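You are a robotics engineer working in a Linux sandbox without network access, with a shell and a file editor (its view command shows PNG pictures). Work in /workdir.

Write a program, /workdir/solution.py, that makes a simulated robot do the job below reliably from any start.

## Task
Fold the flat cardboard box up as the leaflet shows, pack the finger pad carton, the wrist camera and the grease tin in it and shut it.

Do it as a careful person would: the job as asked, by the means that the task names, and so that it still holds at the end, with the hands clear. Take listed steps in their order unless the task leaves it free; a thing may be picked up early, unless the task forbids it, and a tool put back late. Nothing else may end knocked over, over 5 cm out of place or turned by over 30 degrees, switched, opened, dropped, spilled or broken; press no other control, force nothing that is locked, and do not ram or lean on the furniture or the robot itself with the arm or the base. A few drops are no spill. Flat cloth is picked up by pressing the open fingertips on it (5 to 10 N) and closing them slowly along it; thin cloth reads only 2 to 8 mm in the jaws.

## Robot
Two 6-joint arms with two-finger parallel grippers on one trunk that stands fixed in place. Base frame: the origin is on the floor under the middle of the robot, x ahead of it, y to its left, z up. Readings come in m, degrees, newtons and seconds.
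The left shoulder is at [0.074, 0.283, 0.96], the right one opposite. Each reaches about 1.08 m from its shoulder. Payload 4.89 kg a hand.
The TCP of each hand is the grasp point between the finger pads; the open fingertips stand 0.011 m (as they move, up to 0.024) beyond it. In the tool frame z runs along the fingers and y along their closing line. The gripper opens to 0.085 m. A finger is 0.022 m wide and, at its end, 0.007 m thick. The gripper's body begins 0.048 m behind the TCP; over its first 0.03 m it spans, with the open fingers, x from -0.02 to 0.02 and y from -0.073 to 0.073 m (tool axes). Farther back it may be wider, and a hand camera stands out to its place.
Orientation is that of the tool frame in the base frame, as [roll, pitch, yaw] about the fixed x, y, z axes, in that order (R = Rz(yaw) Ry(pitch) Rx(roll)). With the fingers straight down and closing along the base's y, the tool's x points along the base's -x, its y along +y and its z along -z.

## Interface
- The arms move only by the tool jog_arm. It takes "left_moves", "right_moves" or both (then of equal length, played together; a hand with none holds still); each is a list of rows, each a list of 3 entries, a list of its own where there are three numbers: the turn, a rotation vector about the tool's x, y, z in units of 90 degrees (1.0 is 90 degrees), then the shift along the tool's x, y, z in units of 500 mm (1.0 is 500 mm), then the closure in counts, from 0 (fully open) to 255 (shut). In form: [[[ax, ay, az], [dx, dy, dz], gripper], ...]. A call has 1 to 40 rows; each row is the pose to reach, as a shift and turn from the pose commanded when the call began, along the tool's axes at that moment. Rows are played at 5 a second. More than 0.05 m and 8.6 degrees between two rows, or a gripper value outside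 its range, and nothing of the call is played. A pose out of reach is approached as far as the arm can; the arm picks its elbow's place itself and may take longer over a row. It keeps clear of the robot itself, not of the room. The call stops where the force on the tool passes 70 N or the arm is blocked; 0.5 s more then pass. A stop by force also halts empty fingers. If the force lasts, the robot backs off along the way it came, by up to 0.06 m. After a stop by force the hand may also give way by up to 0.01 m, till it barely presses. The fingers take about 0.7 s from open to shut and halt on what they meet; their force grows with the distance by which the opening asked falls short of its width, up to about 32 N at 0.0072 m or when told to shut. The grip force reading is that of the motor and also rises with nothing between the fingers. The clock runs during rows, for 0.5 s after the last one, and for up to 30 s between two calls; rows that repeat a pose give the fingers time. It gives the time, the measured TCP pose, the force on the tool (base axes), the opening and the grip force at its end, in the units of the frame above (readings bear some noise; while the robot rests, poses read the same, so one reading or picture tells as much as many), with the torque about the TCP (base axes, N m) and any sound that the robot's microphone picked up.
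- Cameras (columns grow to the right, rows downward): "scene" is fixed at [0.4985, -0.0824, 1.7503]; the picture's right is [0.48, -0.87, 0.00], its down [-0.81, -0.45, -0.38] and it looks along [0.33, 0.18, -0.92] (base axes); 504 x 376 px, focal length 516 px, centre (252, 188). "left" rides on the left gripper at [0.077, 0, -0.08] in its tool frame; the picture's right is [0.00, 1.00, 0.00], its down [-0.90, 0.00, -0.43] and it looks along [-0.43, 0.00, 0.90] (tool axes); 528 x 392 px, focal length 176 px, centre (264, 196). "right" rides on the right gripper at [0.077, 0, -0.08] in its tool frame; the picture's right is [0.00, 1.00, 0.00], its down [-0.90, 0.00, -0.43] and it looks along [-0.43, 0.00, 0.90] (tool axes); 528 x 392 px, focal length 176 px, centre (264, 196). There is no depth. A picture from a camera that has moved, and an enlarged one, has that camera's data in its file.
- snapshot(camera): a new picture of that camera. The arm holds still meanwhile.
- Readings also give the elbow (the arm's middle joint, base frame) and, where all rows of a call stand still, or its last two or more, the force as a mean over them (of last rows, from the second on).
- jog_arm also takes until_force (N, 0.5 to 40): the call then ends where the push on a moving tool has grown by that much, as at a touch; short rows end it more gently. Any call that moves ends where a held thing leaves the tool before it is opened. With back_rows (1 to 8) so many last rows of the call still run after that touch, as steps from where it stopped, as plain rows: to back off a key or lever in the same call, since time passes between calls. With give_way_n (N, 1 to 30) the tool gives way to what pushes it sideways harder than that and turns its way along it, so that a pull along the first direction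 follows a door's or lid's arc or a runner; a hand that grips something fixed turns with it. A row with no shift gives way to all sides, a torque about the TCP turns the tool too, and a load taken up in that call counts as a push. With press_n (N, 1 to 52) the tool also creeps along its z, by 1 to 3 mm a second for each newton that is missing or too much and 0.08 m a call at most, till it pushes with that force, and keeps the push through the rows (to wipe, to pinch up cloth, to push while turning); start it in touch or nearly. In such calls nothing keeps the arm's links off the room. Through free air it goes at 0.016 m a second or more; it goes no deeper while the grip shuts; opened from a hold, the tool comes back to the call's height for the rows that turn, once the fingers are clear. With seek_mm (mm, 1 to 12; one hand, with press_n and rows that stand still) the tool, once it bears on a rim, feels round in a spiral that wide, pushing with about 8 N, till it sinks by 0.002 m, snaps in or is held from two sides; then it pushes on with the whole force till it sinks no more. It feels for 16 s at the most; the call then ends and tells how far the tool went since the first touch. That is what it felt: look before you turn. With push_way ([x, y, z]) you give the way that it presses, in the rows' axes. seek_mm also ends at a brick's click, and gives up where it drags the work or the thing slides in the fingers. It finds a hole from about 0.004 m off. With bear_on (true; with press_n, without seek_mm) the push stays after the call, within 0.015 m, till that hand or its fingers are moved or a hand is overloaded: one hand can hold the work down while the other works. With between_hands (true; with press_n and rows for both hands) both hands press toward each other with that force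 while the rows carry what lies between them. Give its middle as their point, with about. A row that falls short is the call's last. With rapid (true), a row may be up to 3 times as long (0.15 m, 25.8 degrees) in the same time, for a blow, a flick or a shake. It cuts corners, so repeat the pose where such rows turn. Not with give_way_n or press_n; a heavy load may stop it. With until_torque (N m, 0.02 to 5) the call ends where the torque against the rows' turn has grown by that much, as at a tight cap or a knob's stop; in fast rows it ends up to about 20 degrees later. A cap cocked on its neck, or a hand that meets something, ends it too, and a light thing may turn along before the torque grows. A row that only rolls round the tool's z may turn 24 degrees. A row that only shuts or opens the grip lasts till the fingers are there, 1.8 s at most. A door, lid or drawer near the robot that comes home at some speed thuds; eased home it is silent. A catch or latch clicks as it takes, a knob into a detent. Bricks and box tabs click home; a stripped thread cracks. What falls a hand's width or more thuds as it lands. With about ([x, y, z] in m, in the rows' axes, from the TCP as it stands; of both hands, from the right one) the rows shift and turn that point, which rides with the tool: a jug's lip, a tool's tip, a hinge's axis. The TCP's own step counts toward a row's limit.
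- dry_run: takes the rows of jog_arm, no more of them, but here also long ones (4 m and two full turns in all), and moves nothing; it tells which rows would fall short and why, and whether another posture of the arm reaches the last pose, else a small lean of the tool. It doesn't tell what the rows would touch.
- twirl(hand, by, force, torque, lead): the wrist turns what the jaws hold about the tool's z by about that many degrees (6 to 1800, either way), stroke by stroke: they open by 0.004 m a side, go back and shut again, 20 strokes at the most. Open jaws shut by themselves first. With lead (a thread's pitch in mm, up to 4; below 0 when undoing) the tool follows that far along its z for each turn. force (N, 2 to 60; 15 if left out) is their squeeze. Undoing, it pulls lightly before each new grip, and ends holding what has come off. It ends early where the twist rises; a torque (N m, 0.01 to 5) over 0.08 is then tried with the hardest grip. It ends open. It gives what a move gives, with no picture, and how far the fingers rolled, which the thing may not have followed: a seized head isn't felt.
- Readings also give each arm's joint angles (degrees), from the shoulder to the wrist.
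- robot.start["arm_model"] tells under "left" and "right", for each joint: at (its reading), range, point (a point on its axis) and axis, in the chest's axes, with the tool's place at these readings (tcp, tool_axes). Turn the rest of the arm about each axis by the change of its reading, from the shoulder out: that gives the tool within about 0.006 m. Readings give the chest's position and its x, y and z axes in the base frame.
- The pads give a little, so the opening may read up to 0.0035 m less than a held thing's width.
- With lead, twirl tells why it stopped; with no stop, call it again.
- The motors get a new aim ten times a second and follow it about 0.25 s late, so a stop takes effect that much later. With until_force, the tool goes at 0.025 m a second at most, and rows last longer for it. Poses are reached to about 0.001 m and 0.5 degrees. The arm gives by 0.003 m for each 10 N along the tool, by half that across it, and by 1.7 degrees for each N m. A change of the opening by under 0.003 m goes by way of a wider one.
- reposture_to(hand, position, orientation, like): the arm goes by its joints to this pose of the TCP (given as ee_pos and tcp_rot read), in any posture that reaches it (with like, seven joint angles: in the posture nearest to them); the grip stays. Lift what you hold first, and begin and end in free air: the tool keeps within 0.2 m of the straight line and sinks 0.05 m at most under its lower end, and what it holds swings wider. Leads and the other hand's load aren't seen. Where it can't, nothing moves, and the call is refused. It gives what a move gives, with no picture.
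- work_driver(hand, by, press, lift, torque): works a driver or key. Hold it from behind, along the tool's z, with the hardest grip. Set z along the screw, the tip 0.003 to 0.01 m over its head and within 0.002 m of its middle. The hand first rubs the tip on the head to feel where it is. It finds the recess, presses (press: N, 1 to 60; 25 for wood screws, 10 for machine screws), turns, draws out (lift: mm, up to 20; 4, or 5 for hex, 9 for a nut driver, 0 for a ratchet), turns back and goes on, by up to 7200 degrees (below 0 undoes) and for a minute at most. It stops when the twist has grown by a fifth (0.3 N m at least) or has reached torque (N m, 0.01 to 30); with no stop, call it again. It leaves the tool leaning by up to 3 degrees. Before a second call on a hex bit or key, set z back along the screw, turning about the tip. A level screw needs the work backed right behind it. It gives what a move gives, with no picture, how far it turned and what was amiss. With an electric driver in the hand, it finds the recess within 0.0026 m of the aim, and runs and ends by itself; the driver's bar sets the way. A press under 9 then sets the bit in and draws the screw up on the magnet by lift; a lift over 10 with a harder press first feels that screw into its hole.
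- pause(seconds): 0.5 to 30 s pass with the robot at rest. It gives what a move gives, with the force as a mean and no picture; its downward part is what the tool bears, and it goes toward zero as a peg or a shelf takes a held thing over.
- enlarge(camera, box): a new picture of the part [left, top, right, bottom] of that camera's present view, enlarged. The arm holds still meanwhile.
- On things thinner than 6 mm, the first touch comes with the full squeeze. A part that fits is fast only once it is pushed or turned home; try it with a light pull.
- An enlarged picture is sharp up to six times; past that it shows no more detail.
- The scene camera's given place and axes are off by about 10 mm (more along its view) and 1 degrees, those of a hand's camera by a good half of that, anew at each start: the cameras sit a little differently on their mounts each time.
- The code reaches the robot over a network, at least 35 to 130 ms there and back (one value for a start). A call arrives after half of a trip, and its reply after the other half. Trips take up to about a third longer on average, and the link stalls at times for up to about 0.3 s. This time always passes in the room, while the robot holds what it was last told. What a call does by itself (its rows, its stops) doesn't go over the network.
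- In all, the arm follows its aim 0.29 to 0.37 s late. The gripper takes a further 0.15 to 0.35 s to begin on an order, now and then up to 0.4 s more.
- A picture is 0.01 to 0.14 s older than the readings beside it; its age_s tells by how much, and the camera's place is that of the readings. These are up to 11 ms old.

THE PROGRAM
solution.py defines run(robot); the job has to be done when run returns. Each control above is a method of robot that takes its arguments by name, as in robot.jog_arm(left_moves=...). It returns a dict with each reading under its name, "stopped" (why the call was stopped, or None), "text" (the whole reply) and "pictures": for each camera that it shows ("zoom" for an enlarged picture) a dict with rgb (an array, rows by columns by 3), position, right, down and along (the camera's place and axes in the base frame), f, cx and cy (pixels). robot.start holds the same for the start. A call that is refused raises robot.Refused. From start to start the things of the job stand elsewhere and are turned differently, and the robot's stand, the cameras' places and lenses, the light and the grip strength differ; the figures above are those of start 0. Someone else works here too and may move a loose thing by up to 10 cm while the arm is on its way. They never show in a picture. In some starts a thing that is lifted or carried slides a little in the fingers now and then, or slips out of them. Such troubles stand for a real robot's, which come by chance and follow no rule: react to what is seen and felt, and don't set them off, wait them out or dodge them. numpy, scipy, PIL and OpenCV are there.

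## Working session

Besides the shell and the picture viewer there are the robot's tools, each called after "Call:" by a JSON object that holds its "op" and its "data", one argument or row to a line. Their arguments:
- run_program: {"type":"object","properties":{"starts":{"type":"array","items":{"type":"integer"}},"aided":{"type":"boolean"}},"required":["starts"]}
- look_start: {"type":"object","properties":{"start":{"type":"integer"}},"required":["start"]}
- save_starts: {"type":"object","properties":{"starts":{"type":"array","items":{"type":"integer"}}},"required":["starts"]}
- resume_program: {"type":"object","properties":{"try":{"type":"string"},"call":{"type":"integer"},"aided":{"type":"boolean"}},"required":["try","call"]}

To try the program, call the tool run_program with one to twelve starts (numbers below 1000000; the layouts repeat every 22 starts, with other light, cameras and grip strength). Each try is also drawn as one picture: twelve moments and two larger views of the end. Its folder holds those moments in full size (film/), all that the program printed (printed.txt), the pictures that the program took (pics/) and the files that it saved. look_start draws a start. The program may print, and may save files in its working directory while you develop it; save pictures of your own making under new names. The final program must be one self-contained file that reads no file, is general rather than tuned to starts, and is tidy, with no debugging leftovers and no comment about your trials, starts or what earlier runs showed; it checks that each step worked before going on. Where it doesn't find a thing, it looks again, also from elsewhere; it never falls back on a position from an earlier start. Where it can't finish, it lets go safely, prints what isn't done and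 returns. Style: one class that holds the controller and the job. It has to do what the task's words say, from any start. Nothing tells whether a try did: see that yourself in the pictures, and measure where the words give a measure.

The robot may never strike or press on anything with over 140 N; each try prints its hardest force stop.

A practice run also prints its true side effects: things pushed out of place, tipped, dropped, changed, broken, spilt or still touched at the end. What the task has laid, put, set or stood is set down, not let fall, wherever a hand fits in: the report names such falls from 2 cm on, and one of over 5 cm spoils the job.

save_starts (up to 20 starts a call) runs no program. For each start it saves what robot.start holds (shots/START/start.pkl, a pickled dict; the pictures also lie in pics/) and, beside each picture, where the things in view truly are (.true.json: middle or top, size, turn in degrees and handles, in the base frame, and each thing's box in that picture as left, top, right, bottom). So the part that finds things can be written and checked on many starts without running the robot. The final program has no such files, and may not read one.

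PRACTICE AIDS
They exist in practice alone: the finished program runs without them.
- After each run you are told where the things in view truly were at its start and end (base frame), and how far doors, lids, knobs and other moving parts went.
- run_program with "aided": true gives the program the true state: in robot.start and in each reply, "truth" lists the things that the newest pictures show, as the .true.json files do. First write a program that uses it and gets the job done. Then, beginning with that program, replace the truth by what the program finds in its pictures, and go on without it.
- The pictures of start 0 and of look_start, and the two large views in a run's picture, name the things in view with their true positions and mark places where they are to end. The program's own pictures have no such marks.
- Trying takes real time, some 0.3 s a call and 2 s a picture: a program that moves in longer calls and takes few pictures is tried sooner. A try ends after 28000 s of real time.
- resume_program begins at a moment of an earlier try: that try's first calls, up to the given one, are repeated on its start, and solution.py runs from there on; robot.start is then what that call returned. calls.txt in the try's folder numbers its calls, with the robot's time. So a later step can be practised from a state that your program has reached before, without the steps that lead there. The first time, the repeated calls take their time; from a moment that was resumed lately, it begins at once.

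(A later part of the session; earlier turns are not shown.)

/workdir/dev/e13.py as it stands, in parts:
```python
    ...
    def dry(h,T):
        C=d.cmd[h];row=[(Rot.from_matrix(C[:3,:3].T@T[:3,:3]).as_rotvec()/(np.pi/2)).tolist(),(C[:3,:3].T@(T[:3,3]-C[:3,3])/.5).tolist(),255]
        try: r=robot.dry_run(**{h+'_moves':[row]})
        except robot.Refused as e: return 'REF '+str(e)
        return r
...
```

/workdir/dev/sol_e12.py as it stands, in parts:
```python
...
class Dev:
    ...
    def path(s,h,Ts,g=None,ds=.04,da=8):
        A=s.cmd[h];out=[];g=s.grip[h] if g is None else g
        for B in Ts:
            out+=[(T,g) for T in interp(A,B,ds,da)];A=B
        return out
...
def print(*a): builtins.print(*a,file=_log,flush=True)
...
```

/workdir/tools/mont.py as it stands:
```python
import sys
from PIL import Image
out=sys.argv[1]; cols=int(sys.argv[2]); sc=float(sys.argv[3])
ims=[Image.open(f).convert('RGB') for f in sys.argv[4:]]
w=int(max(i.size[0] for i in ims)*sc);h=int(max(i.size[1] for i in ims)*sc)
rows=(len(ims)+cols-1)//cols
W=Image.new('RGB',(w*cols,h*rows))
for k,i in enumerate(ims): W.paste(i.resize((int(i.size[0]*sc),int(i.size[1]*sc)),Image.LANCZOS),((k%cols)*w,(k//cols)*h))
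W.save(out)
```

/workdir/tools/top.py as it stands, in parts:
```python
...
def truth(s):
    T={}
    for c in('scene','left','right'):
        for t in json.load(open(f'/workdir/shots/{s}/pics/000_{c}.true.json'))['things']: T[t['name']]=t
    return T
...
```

```bash
cd /workdir && cat > tools/kin.py <<'E'
import numpy as np
Z=np.array([0,0,1.])
def chain(h,T):
    sg=1 if h=='left' else -1;b=np.array([.06,.42*sg,.96]);z=T[...,:3,2];W=T[...,:3,3]-.242*z;d=W-b
    r=np.hypot(d[...,0],d[...,1]);phi=np.arctan2(d[...,1],d[...,0])+sg*np.arcsin(np.clip(.134/r,0,1))
    f=np.stack([np.cos(phi),np.sin(phi),0*phi],-1);m=sg*np.stack([np.sin(phi),-np.cos(phi),0*phi],-1)
    a=sg*np.cross(m,z);a/=np.linalg.norm(a,axis=-1,keepdims=True)
    P=W-.1*a;u=((P-b)*f).sum(-1);v=(P-b)[...,2];D=np.hypot(u,v)
    q4=np.arccos(np.clip((D**2-.425**2-.392**2)/(2*.425*.392),-1,1))
    q2=np.arctan2(u,v)-np.arctan2(.392*np.sin(q4),.425+.392*np.cos(q4))
    E=b+.425*(np.sin(q2)[...,None]*f+np.cos(q2)[...,None]*Z)
    q7=np.degrees(np.arctan2((T[...,:3,1]*a).sum(-1),-(T[...,:3,0]*a).sum(-1)))
    return dict(b=b,f=f,m=m,a=a,W=W,P=P,E=E,D=D,q1=-sg*np.degrees(phi),q2=np.degrees(q2),q4=np.degrees(q4),q7=q7)
E
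python - <<'E'
import sys;sys.path.insert(0,'tools')
from kin import *
import pickle,glob,re
from scipy.spatial.transform import Rotation as Rot
np.set_printoptions(precision=3,suppress=True,linewidth=200)
o=pickle.load(open(sorted(glob.glob('runs/*/dry.pkl'))[-1],'rb'))
for i in (250,370,490):
    c=chain('right',o[i][2][0]);print([round(float(c[k]),1) for k in('q1','q2','q4','q7')],o[i][2][1])
T=np.eye(4);T[:3,:3]=Rot.from_euler('xyz',[179.9,20.4,139.9],degrees=True).as_matrix();T[:3,3]=[.6252,.0748,.7684];c=chain('left',T);print([round(float(c[k]),1) for k in('q1','q2','q4','q7')],c['E'],'[16.8, 38.0, 0.0, 110.0, 166.8, 82.2, -22.0] [0.3087, 0.3382, 1.2924]')
import cv2
im=np.zeros((700,1400,3),'u1')
rows=[]
for h,T,_,t in o[:250]:
    c=chain(h,T);bad='body' in t
    rows.append((np.hypot(*(c['W']-c['b'])[:2]),c['D'],c['q4'],c['q2'],c['q1'],c['W'][2],*c['P'][:2],*c['W'][:2],bad,'joint' in t,float(re.search(r'by ([\d.]+) m',t)[1]) if 'short' in t else 0))
A=np.array(rows,float);A=A[A[:,1].argsort()]
print(A[(A[:,-3]>0)&(A[:,-1]<.03)]);print(A[A[:,-1]==0][:22])
E
```

```text
[27.7, 47.3, 75.5, -112.1] [27.7, 47.3, 0.0, 75.5, 122.9, 90.1, -112.1]
[20.1, 51.8, 67.2, -122.4] [20.1, 51.8, 0.0, 67.2, 105.9, 68.4, -122.3]
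[24.8, 42.5, 93.7, -24.1] [24.8, 42.5, 0.0, 93.7, 154.2, 81.8, -24.1]
[16.8, 37.9, 110.1, 22.0] [0.31  0.344 1.295] [16.8, 38.0, 0.0, 110.0, 166.8, 82.2, -22.0] [0.3087, 0.3382, 1.2924]
[[  0.249   0.126 162.893  34.728 -11.344   0.986   0.207   0.313   0.292   0.33    1.      0.      0.024]
 [  0.247   0.127 162.775  -8.234  27.771   1.029   0.093   0.251   0.181   0.205   1.      0.      0.026]
 [  0.257   0.13  162.26   -0.44  -28.538   1.014   0.229   0.359   0.316   0.407   1.      0.      0.017]
 [  0.234   0.131 162.103 -13.674   6.014   1.088   0.15    0.276   0.237   0.267   1.      0.      0.011]
 [  0.23    0.135 161.514 -17.19   -8.386   1.102   0.181   0.302   0.264   0.315   1.      0.      0.01 ]
 [  0.252   0.142 160.571 -13.711   8.773   1.039   0.152   0.27    0.25    0.255   1.      0.      0.014]
 [  0.192   0.143 160.354 -51.562   0.642   1.086   0.097   0.286   0.196   0.284   1.      0.      0.026]
 [  0.224   0.191 153.424 -41.188   7.808   1.104   0.124   0.276   0.219   0.263   1.      0.      0.007]
 [  0.388   0.282 139.823   5.937  61.458   1.051   0.069   0.124   0.116   0.036   1.      0.      0.022]
 [  0.476   0.379 124.91   20.298  65.204   0.986   0.094   0.027   0.13   -0.051   1.      0.      0.028]]
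[[  0.254   0.15  159.284 -15.952  -7.788   1.035   0.194   0.303   0.292   0.316   0.      0.      0.   ]
 [  0.247   0.151 159.205 -20.97  -54.507   1.045   0.232   0.431   0.289   0.511   0.      0.      0.   ]
 [  0.243   0.155 158.682 -25.312 -29.36    1.062   0.216   0.354   0.302   0.402   0.      0.      0.   ]
 [  0.286   0.156 158.453  20.358 -34.101   0.994   0.264   0.396   0.344   0.45    0.      0.      0.   ]
 [  0.275   0.164 157.325  -7.85  -51.383   1.034   0.253   0.447   0.315   0.524   0.      0.      0.   ]
 [  0.263   0.168 156.756 -18.443 -29.856   1.075   0.236   0.367   0.323   0.416   0.      0.      0.   ]
 [  0.255   0.173 156.046 -24.432 -39.503   1.095   0.236   0.391   0.313   0.455   0.      0.      0.   ]
 [  0.272   0.173 155.933 -14.844 -43.409   1.058   0.252   0.417   0.324   0.486   0.      0.      0.   ]
 [  0.268   0.175 155.675 -18.001  -8.435   1.084   0.211   0.307   0.309   0.321   0.      0.      0.   ]
 [  0.279   0.179 155.14   -5.278 -17.786   0.994   0.251   0.341   0.334   0.367   0.      0.      0.   ]
 [  0.229   0.181 154.872 -38.93  -48.661   1.111   0.217   0.396   0.283   0.471   0.      0.      0.   ]
 [  0.278   0.183 154.588 -13.258  -2.973   1.096   0.214   0.294   0.31    0.299   0.      0.      0.   ]
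 [  0.276   0.183 154.533 -14.106 -61.28    1.04    0.248   0.484   0.294   0.568   0.      0.      0.   ]
 [  0.307   0.184 154.437   7.201  36.244   1.015   0.123   0.207   0.204   0.148   0.      0.      0.   ]
 [  0.294   0.184 154.36   -5.566   4.567   1.057   0.211   0.274   0.31    0.266   0.      0.      0.   ]
 [  0.313   0.186 154.035  18.471   6.152   1.      0.23    0.267   0.327   0.256   0.      0.      0.   ]
 [  0.272   0.188 153.791 -20.431  -1.418   1.089   0.2     0.289   0.3     0.292   0.      0.      0.   ]
 [  0.265   0.189 153.641 -23.796 -44.274   1.09    0.246   0.414   0.318   0.484   0.      0.      0.   ]
 [  0.302   0.191 153.282  -3.659  55.953   1.044   0.045   0.203   0.101   0.12    0.      0.      0.   ]
 [  0.297   0.192 153.165   1.28   56.06    1.082   0.049   0.197   0.097   0.125   0.      0.      0.   ]
 [  0.295   0.196 152.609  -9.67    8.746   1.047   0.203   0.262   0.299   0.248   0.      0.      0.   ]
 [  0.318   0.196 152.59    9.153  17.799   1.029   0.2     0.234   0.293   0.204   0.      0.      0.   ]]
```

```bash
cd /workdir && cat >> tools/kin.py <<'E'
HAND=np.array([[0,0,.013,.013],[0,0,-.01,.018],[0,.018,-.036,.021],[0,-.018,-.036,.021],[0,.042,-.068,.024],[0,-.042,-.068,.024],[0,0,-.075,.03],[0,0,-.115,.043],[0,0,-.16,.043],[0,0,-.2,.046],[0,0,-.25,.056],[.08,0,-.088,.029],[.05,0,-.11,.022]])
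def balls(h,T):
    c=chain(h,T);H=HAND[:,:3]@T[:3,:3].T+T[:3,3];P,W,E,m,b=[c[k] for k in'PWEmb'];K=P-.127*m;E0=E+.007*m
    A=[P,(P+W)/2,(P+K)/2]+[K+(E0-K)*t for t in np.linspace(0,1,7)]+[b+.138*m+(E-b)*t for t in np.linspace(0,1,6)]
    return np.r_[H,A],np.r_[HAND[:,3],.058,.046,.046,.058,[.046]*5,.065,[.068]*6]
E
python - <<'E'
import sys;sys.path.insert(0,'tools')
from kin import *
import pickle,glob,re
o=pickle.load(open(sorted(glob.glob('runs/*/dry.pkl'))[-1],'rb'))
rows=[]
for h,T,(U,q),t in o[250:]:
    a,ra=balls('left',T);b,rb=balls('right',U);D=np.linalg.norm(a[:,None]-b,axis=-1)-ra[:,None]-rb
    i,j=np.unravel_index(D.argmin(),D.shape)
    rows.append((round(D.min()*1000),int(i),int(j),float(re.search(r'by ([\d.]+) m',t)[1]) if 'other arm' in t else 0))
rows.sort()
print('blocked',[r for r in rows if r[3]][-22:]);print('free',[r[:3] for r in rows if not r[3]][:25])
E
```

```text
blocked [(-45, 7, 7, 0.018), (-44, 10, 10, 0.015), (-43, 5, 7, 0.015), (-43, 8, 13, 0.025), (-43, 10, 10, 0.029), (-41, 10, 10, 0.023), (-39, 9, 13, 0.02), (-38, 8, 13, 0.046), (-37, 6, 4, 0.009), (-37, 8, 13, 0.02), (-37, 10, 10, 0.01), (-37, 10, 10, 0.015), (-37, 12, 7, 0.022), (-35, 11, 7, 0.009), (-34, 10, 10, 0.017), (-34, 10, 13, 0.01), (-31, 10, 10, 0.008), (-30, 10, 10, 0.019), (-27, 13, 10, 0.011), (-26, 10, 10, 0.012), (-13, 10, 13, 0.062), (-10, 13, 10, 0.023)]
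free [(-57, 11, 7), (-46, 11, 7), (-44, 5, 7), (-42, 11, 8), (-39, 5, 2), (-39, 11, 7), (-38, 5, 5), (-36, 4, 5), (-35, 4, 6), (-35, 5, 7), (-34, 4, 5), (-33, 11, 7), (-31, 5, 4), (-31, 5, 7), (-31, 6, 5), (-31, 6, 5), (-30, 11, 7), (-29, 11, 4), (-28, 6, 4), (-28, 10, 13), (-28, 11, 7), (-27, 2, 5), (-27, 5, 5), (-27, 10, 13), (-27, 11, 5)]
```

```bash
cd /workdir
python - <<'E'
import sys;sys.path.insert(0,'tools')
from top import *
names={}
for s in range(20):
    T=truth(s)
    for n,t in T.items():
        if 'size' in t: names.setdefault(n,set()).add(tuple(t['size']))
    l=T.get('box leaflet');print(s,l and (l['centre'],l['yaw'],l['size'],l.get('tilt')),T['flat cardboard box']['centre'],T['flat cardboard box']['yaw'])
for n,v in names.items(): print(n,list(v)[:4])
E
python tools/mont.py /tmp/a.png 5 .72 shots/{1,4,8,9,13,14,16,19,2,11}/pics/000_left.png shots/{1,4,8,9,13,14,16,19,2,11}/pics/000_right.png
```

```text
0 None [0.761, 0.127, 0.741] 29.0
1 None [0.792, 0.026, 0.741] 24.0
2 ([0.871, 0.269, 0.873], -41.0, [0.42, 0.193, 0.265], 0) [0.758, 0.026, 0.741] 58.0
3 None [0.772, 0.081, 0.741] 64.0
4 None [0.686, 0.061, 0.741] 59.0
5 None [0.64, 0.196, 0.741] 45.0
6 ([0.931, 0.206, 0.873], -59.0, [0.42, 0.193, 0.265], 0) [0.706, -0.008, 0.741] 39.0
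7 ([0.898, 0.38, 0.873], -44.0, [0.42, 0.193, 0.265], 0) [0.655, 0.152, 0.741] 78.0
8 ([0.808, 0.312, 0.873], -36.0, [0.42, 0.193, 0.265], 0) [0.647, 0.025, 0.741] 54.0
9 None [0.7, 0.063, 0.741] 39.0
10 None [0.609, 0.026, 0.741] 28.0
11 ([0.86, 0.315, 0.873], -41.0, [0.42, 0.193, 0.265], 0) [0.599, 0.151, 0.741] 50.0
12 None [0.708, 0.013, 0.741] 31.0
13 None [0.503, -0.334, 0.741] 12.0
14 None [0.677, 0.238, 0.741] 49.0
15 None [0.593, 0.117, 0.741] 25.0
16 None [0.697, 0.033, 0.741] 58.0
17 ([0.965, 0.3, 0.873], -55.0, [0.42, 0.193, 0.265], 0) [0.655, 0.044, 0.741] 50.0
18 ([1.006, 0.46, 0.873], -51.0, [0.42, 0.193, 0.265], 0) [0.701, 0.275, 0.741] 58.0
19 None [0.507, -0.264, 0.741] -2.0
flat cardboard box [(0.183, 0.173, 0.003)]
finger pad carton [(0.07, 0.044, 0.02)]
flat cardboard box inside [(0.156, 0.136)]
wrist camera [(0.052, 0.03, 0.019)]
grease tin [(0.046, 0.046, 0.019)]
box leaflet [(0.42, 0.193, 0.265)]
tennis ball [(0.066, 0.066, 0.066)]
odds dish [(0.09, 0.088, 0.027)]
housing ring [(0.122, 0.12, 0.03)]
```

View /tmp/a.png

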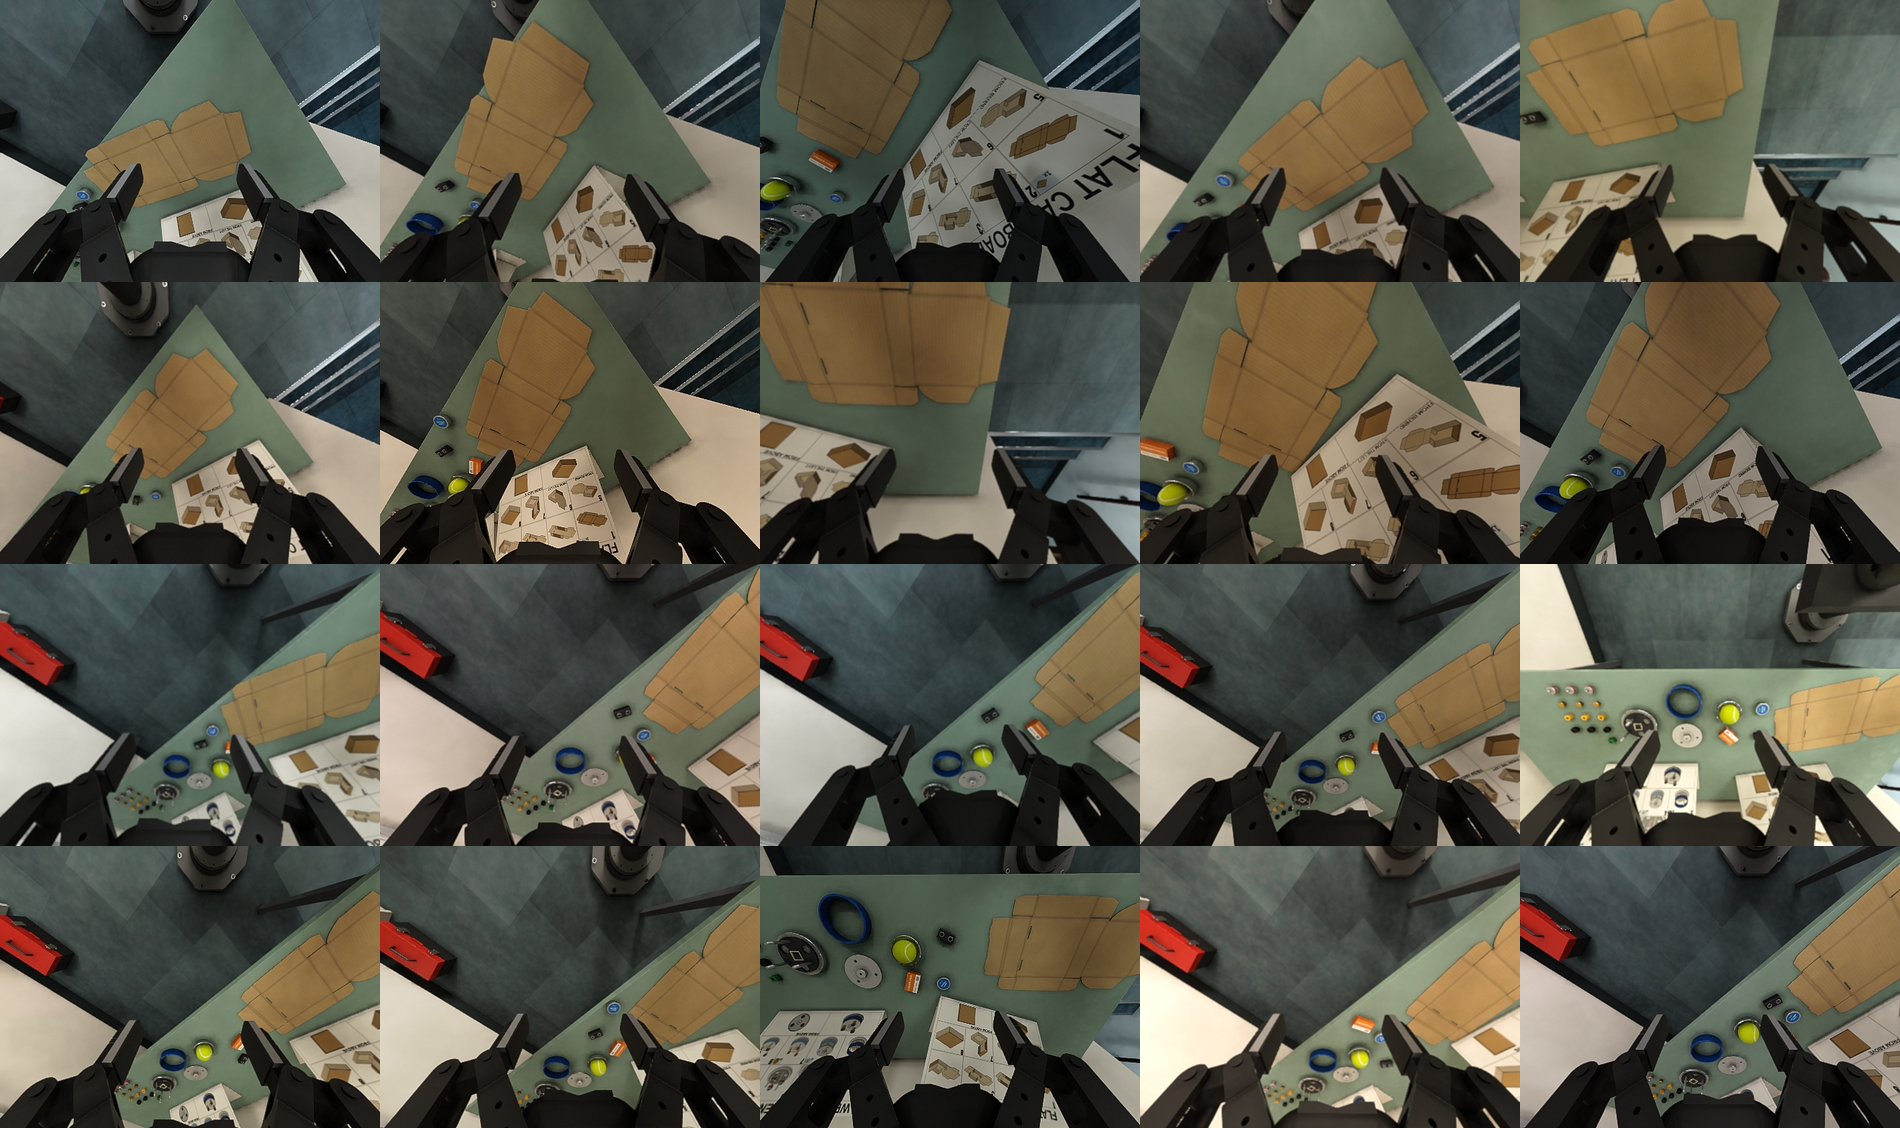

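```bash
cd /workdir; ls; wc -l dev/*.py tools/*
```

```text
dev
pics
runs
shots
solution.py
start0
tools
   73 dev/base.py
   24 dev/e1.py
   17 dev/e10.py
   18 dev/e11.py
   35 dev/e12.py
   22 dev/e13.py
   21 dev/e2.py
   22 dev/e3.py
   29 dev/e4.py
   26 dev/e5.py
   22 dev/e6.py
   13 dev/e7.py
    9 dev/e8.py
   20 dev/e9.py
   94 dev/ops.py
  202 dev/sol_e12.py
   18 tools/kin.py
   17 tools/lay.py
    1 tools/lg.sh
    9 tools/mont.py
   23 tools/top.py
  715 total
```

```bash
cd /workdir; cat dev/base.py dev/ops.py
```

```text
import numpy as np, pickle
from scipy.spatial.transform import Rotation as Rot
np.set_printoptions(precision=4,suppress=True,linewidth=200)
def pose(p,R):
    T=np.eye(4);T[:3,:3]=R;T[:3,3]=p;return T
def rot(axis,deg):
    a=np.array(axis,float);return Rot.from_rotvec(a/np.linalg.norm(a)*np.radians(deg)).as_matrix()
X,Y,Z=np.eye(3)
def toolR(z,x):
    z=np.array(z,float);z/=np.linalg.norm(z);x=np.array(x,float);x=x-z*(x@z);x/=np.linalg.norm(x)
    return np.c_[x,np.cross(z,x),z]
def interp(A,B,ds,da):
    d=np.linalg.norm(B[:3,3]-A[:3,3]);rv=Rot.from_matrix(A[:3,:3].T@B[:3,:3]).as_rotvec()
    n=max(1,int(np.ceil(max(d/ds,np.degrees(np.linalg.norm(rv))/da))))
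    return [pose(A[:3,3]+(B[:3,3]-A[:3,3])*k/n,A[:3,:3]@Rot.from_rotvec(rv*k/n).as_matrix()) for k in range(1,n+1)]
class Dev:
    def __init__(s,robot):
        s.r=robot;s.last=robot.start;s.cmd={};s.grip={}
        s.T={}
        s.upd(robot.start)
        for h in('left','right'):
            s.cmd[h]=s.meas(h);s.grip[h]=0 if s.last[h+'_opening']>.08 else 255
    def upd(s,r):
        if 'left_ee_pos' in r: s.last=r
        for t in r.get('truth',[]): s.T[t['name'].replace('flat cardboard box','').strip() or 'box']=t
        s.fresh=[t['name'].replace('flat cardboard box','').strip() or 'box' for t in r.get('truth',[])]
    def meas(s,h):
        return pose(s.last[h+'_ee_pos'],Rot.from_euler('xyz',s.last[h+'_tcp_rot'],degrees=True).as_matrix())
    def sync(s,h): s.cmd[h]=s.meas(h)
    def F(s,h): return np.array(s.last[h+'_ft_force'])
    def box(s):
        b=s.T['box'];return pose([b['centre'][0],b['centre'][1],.74],rot(Z,b['yaw']))
    def play(s,paths,**kw):
        n=max(len(p) for p in paths.values())
        for i in range(0,n,40):
            a={}
            for h,p in paths.items():
                p=p+[p[-1]]*(n-len(p));C=s.cmd[h];rows=[]
                for T,g in p[i:i+40]:
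                    rows.append([(Rot.from_matrix(C[:3,:3].T@T[:3,:3]).as_rotvec()/(np.pi/2)).tolist(),(C[:3,:3].T@(T[:3,3]-C[:3,3])/.5).tolist(),float(g)])
                a[h+'_moves']=rows;s.cmd[h]=T;s.grip[h]=g
            r=s.r.jog_arm(**a,**kw);s.upd(r)
            odd=[l for l in r['text'].split('\n') if not l.startswith(('left_','right_','chest','time','stopped')) and 'allow a turn' not in l]
            if odd: print('TXT',odd)
            if r['stopped'] or kw:
                if r['stopped']: print('STOP',r['stopped'])
                for h in paths: s.sync(h)
                if r['stopped']: break
        return r
    def path(s,h,Ts,g=None,ds=.04,da=8):
        A=s.cmd[h];out=[];g=s.grip[h] if g is None else g
        for B in Ts:
            out+=[(T,g) for T in interp(A,B,ds,da)];A=B
        return out
    def go(s,h,Ts,g=None,ds=.04,da=8,**kw):
        return s.play({h:s.path(h,Ts,g,ds,da)},**kw)
    def angles(s,snap=None):
        if snap: s.upd(s.r.snapshot(camera=snap))
        if snap and getattr(s,'all',0):
            f=set(s.fresh)
            for c in {'scene','left','right'}-{snap}: s.upd(s.r.snapshot(camera=c));f|=set(s.fresh)
            s.fresh=f
        if hasattr(s,'B') and 'box' in s.fresh: ex={'at':tuple(np.round((s.B[:3,:3].T@(np.array(s.T['box']['centre'])-s.B[:3,3]))*1000,1).tolist()),'tilt':s.T['box']['tilt']}
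        else: ex={}
        return ex|{k:t['now'] for k,t in s.T.items() if 'now' in t and k in s.fresh and abs(t['now'])>.5 and (not hasattr(s,'show') or any(w in k for w in s.show))}
    def tip(s,B,p,R,L=.024):
        R=B[:3,:3]@R
        return pose(B[:3,:3]@np.array(p,float)+B[:3,3]-R[:,2]*L,R)
    def rel(s,B,h,L=.024):
        M=np.linalg.inv(B)@s.meas(h);return M[:3,3]+M[:3,2]*L
import builtins
_log=open('log.txt','w')
def print(*a): builtins.print(*a,file=_log,flush=True)
def ext(w): return .011+(np.sqrt(.05706**2-(.0375-(.085-w)/2)**2)-.043)*.94
class Ops(Dev):
    def setB(s):
        s.angles('scene')
        T=s.T;c=np.array(T['box']['centre']);
        if 'left side' in s.fresh and 'right side' in s.fresh:
            v=np.array(T['right side']['pivot'])-np.array(T['left side']['pivot']);a=np.degrees(np.arctan2(v[1],v[0]))
        else: a=T['box']['yaw']
        s.B=pose([c[0],c[1],.74],rot(Z,a));print('box',c,round(a,1),T['box']['tilt'],s.angles())
    def P(s,p,R,off=(0,0),w=0):
        "pose with the tip point (offset off in tool x,y) at p"
        p=np.array(p,float)-R@np.array([off[0],off[1],0])
        return s.tip(s.B,p,R,ext(w))
    def here(s,h,w=0): return s.rel(s.B,h,ext(w))
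    def Fb(s,h): return s.B[:3,:3].T@s.F(h)
    def up(s,h,z=.13,g=None):
        T=s.cmd[h].copy();T[2,3]=max(T[2,3],.74+z+.02);s.go(h,[T],g);s.sync(h)
    def q7(s,h,T):
        b=np.array([.06,.42 if h=='left' else -.42]);r=T[:2,3]-b
        x=T[:2,0];return np.degrees(np.arctan2(-r[0]*x[1]+r[1]*x[0],-r@x))
    def travel(s,h,T,g=None,z=.13):
        s.up(h,z);A=s.cmd[h];H=T.copy();H[2,3]=max(.76+z,T[2,3])
        a,b=s.q7(h,A),s.q7(h,H);Ts=[]
        if abs(a-b)>150:
            M=pose((A[:3,3]+H[:3,3])/2,np.eye(3));r=M[:3,3]-[.06,.42 if h=='left' else -.42,0];r[2]=0
            M[:3,:3]=toolR(-Z,rot(Z,(a+b)/2)@-r);Ts=[M]
        s.go(h,Ts+[H],g);s.sync(h);s.go(h,[T],g,ds=.025);s.sync(h);s.go(h,[T]*2);s.sync(h)
    def hold(s,h,p,R,f=30,z=.13):
        s.travel(h,s.P([p[0],p[1],.012],R),255,z)
        s.go(h,[s.P([p[0],p[1],-.002],R)],ds=.002,until_force=4)
        s.play({h:[(s.cmd[h],255)]*6},press_n=f,bear_on=True,push_way=(R.T@-Z).tolist());print('hold',h,s.here(h),s.Fb(h))
    def sup(s,R,n):
        "tip corner offset (tool x,y) that leads along n"
        a,b=R[:,0]@n,R[:,1]@n
        return (.011*np.clip(a*8,-1,1),.007*np.clip(b*8,-1,1))
    def lift(s,h,O,u,L,R,amax=56,pre=.005,z=.13):
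        O=np.array(O,float);u=np.array(u,float);off=s.sup(R,-u)
        P=lambda p:s.P(p,R,off)
        s.travel(h,P(O+u*(L+.008)+Z*.008),255,z)
        s.go(h,[P(O+u*(L+.008)-Z*.003)],ds=.002,until_force=3);z0=s.here(h)[2];print('table',z0,s.Fb(h))
        s.go(h,[P(O+u*(L-pre)+Z*(z0-O[2]-.0006))],ds=.003);print(' edge',s.here(h),s.Fb(h))
        U=s.B[:3,:3]@u;C=s.cmd[h].copy();L-=pre
        def at(a):
            t=np.radians(a);T=C.copy();T[:3,3]+=-U*L+L*(U*np.cos(t)+Z*np.sin(t));return T
        s.go(h,[at(a) for a in np.linspace(0,amax,30)[1:]]);print(' lifted',s.here(h),s.Fb(h),s.angles(h))
        T=s.cmd[h].copy();T[:3,3]+=U*(L*(1-np.cos(np.radians(amax)))+.018);s.go(h,[T],ds=.008);s.sync(h);print(' released',s.angles(h))
    def sweep(s,h,O,u,L,R,a0,a1,tilt=25,r=.04,back=True):
        O=np.array(O,float);u=np.array(u,float);off=s.sup(R,-u);ax=np.cross(Z,u)
        def at(a,du=0,dz=0):
            tl=np.interp(a,[110,160],[tilt,min(5,tilt)]);Rt=rot(ax,tl)@R;zt=-Rt[:,2];zmin=2*abs(off[0]+off[1])*np.sin(np.radians(tl))+.002
            t=np.radians(a);d=np.cos(t)*u+np.sin(t)*Z;n=-np.sin(t)*u+np.cos(t)*Z
            if a<90-tilt: p=O+d*L-n*.0015-zt*np.interp(a,[45,90-tilt],[.015,L-r])
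            else: p=O+d*r-n*.0015
            if p[2]<zmin: p=p+zt*(zmin-p[2])/zt[2]
            return s.P(p+u*du+Z*dz,Rt,off)
        s.go(h,[at(a0,.012)],ds=.01);s.sync(h)
        s.go(h,[at(a) for a in np.linspace(a0,a1,int((a1-a0)/4)+2)]);print(' sweep',s.here(h),s.Fb(h),s.angles(h))
        if back:
            s.go(h,[at(a) for a in np.linspace(a1,min(75,a1/2),12)]+[at(min(75,a1/2),.015,.02)]);s.sync(h);print(' rest',s.angles(h))
    def ear(s,h,sx,sy,R,a0=-45,a1=170,r=.04,z=.025):
        O=np.array([sx*.0915,sy*.0832,z])
        def at(a,gap=0):
            t=np.radians(a);d=sy*Y*np.cos(t)-sx*X*np.sin(t);n=-sy*Y*np.sin(t)-sx*X*np.cos(t)
            reach=.011*abs(R[:,0]@n)+.007*abs(R[:,1]@n)
            return s.P(O+d*r-n*(.0015+reach+gap),R)
        s.travel(h,at(a0,.008),255,.09)
        s.go(h,[at(a) for a in np.linspace(a0,a1,36)]);print('ear',sx,sy,s.here(h),s.Fb(h),s.angles(h))
        s.go(h,[at(a) for a in np.linspace(a1,75,10)]);s.up(h,.09);print(' rest',s.angles(h))
    def cnt(s,w): return float(np.clip(255*(1-w/.0853),0,255))
    def roll(s,h,R,x=0):
        O=np.array([x,-.0865,.0015]);u=-Y;sg=np.sign(R[:,1]@Y)
        def at(a):
            t=np.radians(a);d=np.cos(t)*u+np.sin(t)*Z;tl=25-10*a/90;Rt=rot(X,tl)@R
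            return s.P(O+d*.086+u*.0015+Z*.003*np.cos(t),Rt,(0,.007*sg))
        T=at(3);T[:3,3]+=s.B[:3,:3]@u*.025
        s.travel(h,T,255,.05)
        for lo,hi in((3,25),(25,50),(50,80),(80,103)):
            s.go(h,[at(a) for a in np.linspace(lo,hi,8)]);print('raise',hi,s.here(h),s.Fb(h),s.angles(h))
        H=np.array([x,-.0835,.055]);w=.044;r=.035
        def over(b,w):
            t=np.radians(b);d=np.cos(t)*Z+np.sin(t)*Y;n=-np.sin(t)*Z+np.cos(t)*Y
            Rb=rot(X,15*np.clip((90-b)/60,0,1))@R
            return s.P(H+d*(r+.003)-n*.003,Rb,(0,sg*(w/2+.007*np.clip((100-b)/20,0,1))),w)
        s.go(h,[over(30,0)],ds=.005);print('over',s.here(h),s.Fb(h),s.angles(h))
        s.play({h:[(over(30+k,w*k/8),s.cnt(w*min(1,(k+1)/8))) for k in range(1,9)]})
        for lo,hi in((40,70),(70,95),(95,115),(115,130)):
            s.go(h,[over(b,w) for b in np.linspace(lo,hi,8)]);print('over',hi,s.here(h,w),s.Fb(h),s.angles(h))
        s.r.snapshot(camera='scene')
        for w,z in ((.036,.025),(.028,.021),(.02,.018),(.014,.018),(.008,.018),(0,.018)):
            T=s.P([x,-.0885+max(w,.0095)/2,z],R,(0,0),w)
            r_=s.go(h,[T]*3,s.cnt(w));print('pinch',w,s.last[h+'_opening'],s.last[h+'_grip_force'],s.Fb(h),s.angles(h),[l for l in r_['text'].split('\n') if 'sound' in l or 'hear' in l or 'click' in l])
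        s.go(h,[T],s.cnt(.03));print('open',s.angles(h));s.up(h,.1)
def snd(r): return [l for l in r['text'].split('\n') if l.startswith('heard')]
RY=toolR(-Z,Y);Ry=toolR(-Z,-Y);RX=toolR(-Z,X);Rx=toolR(-Z,-X)
```

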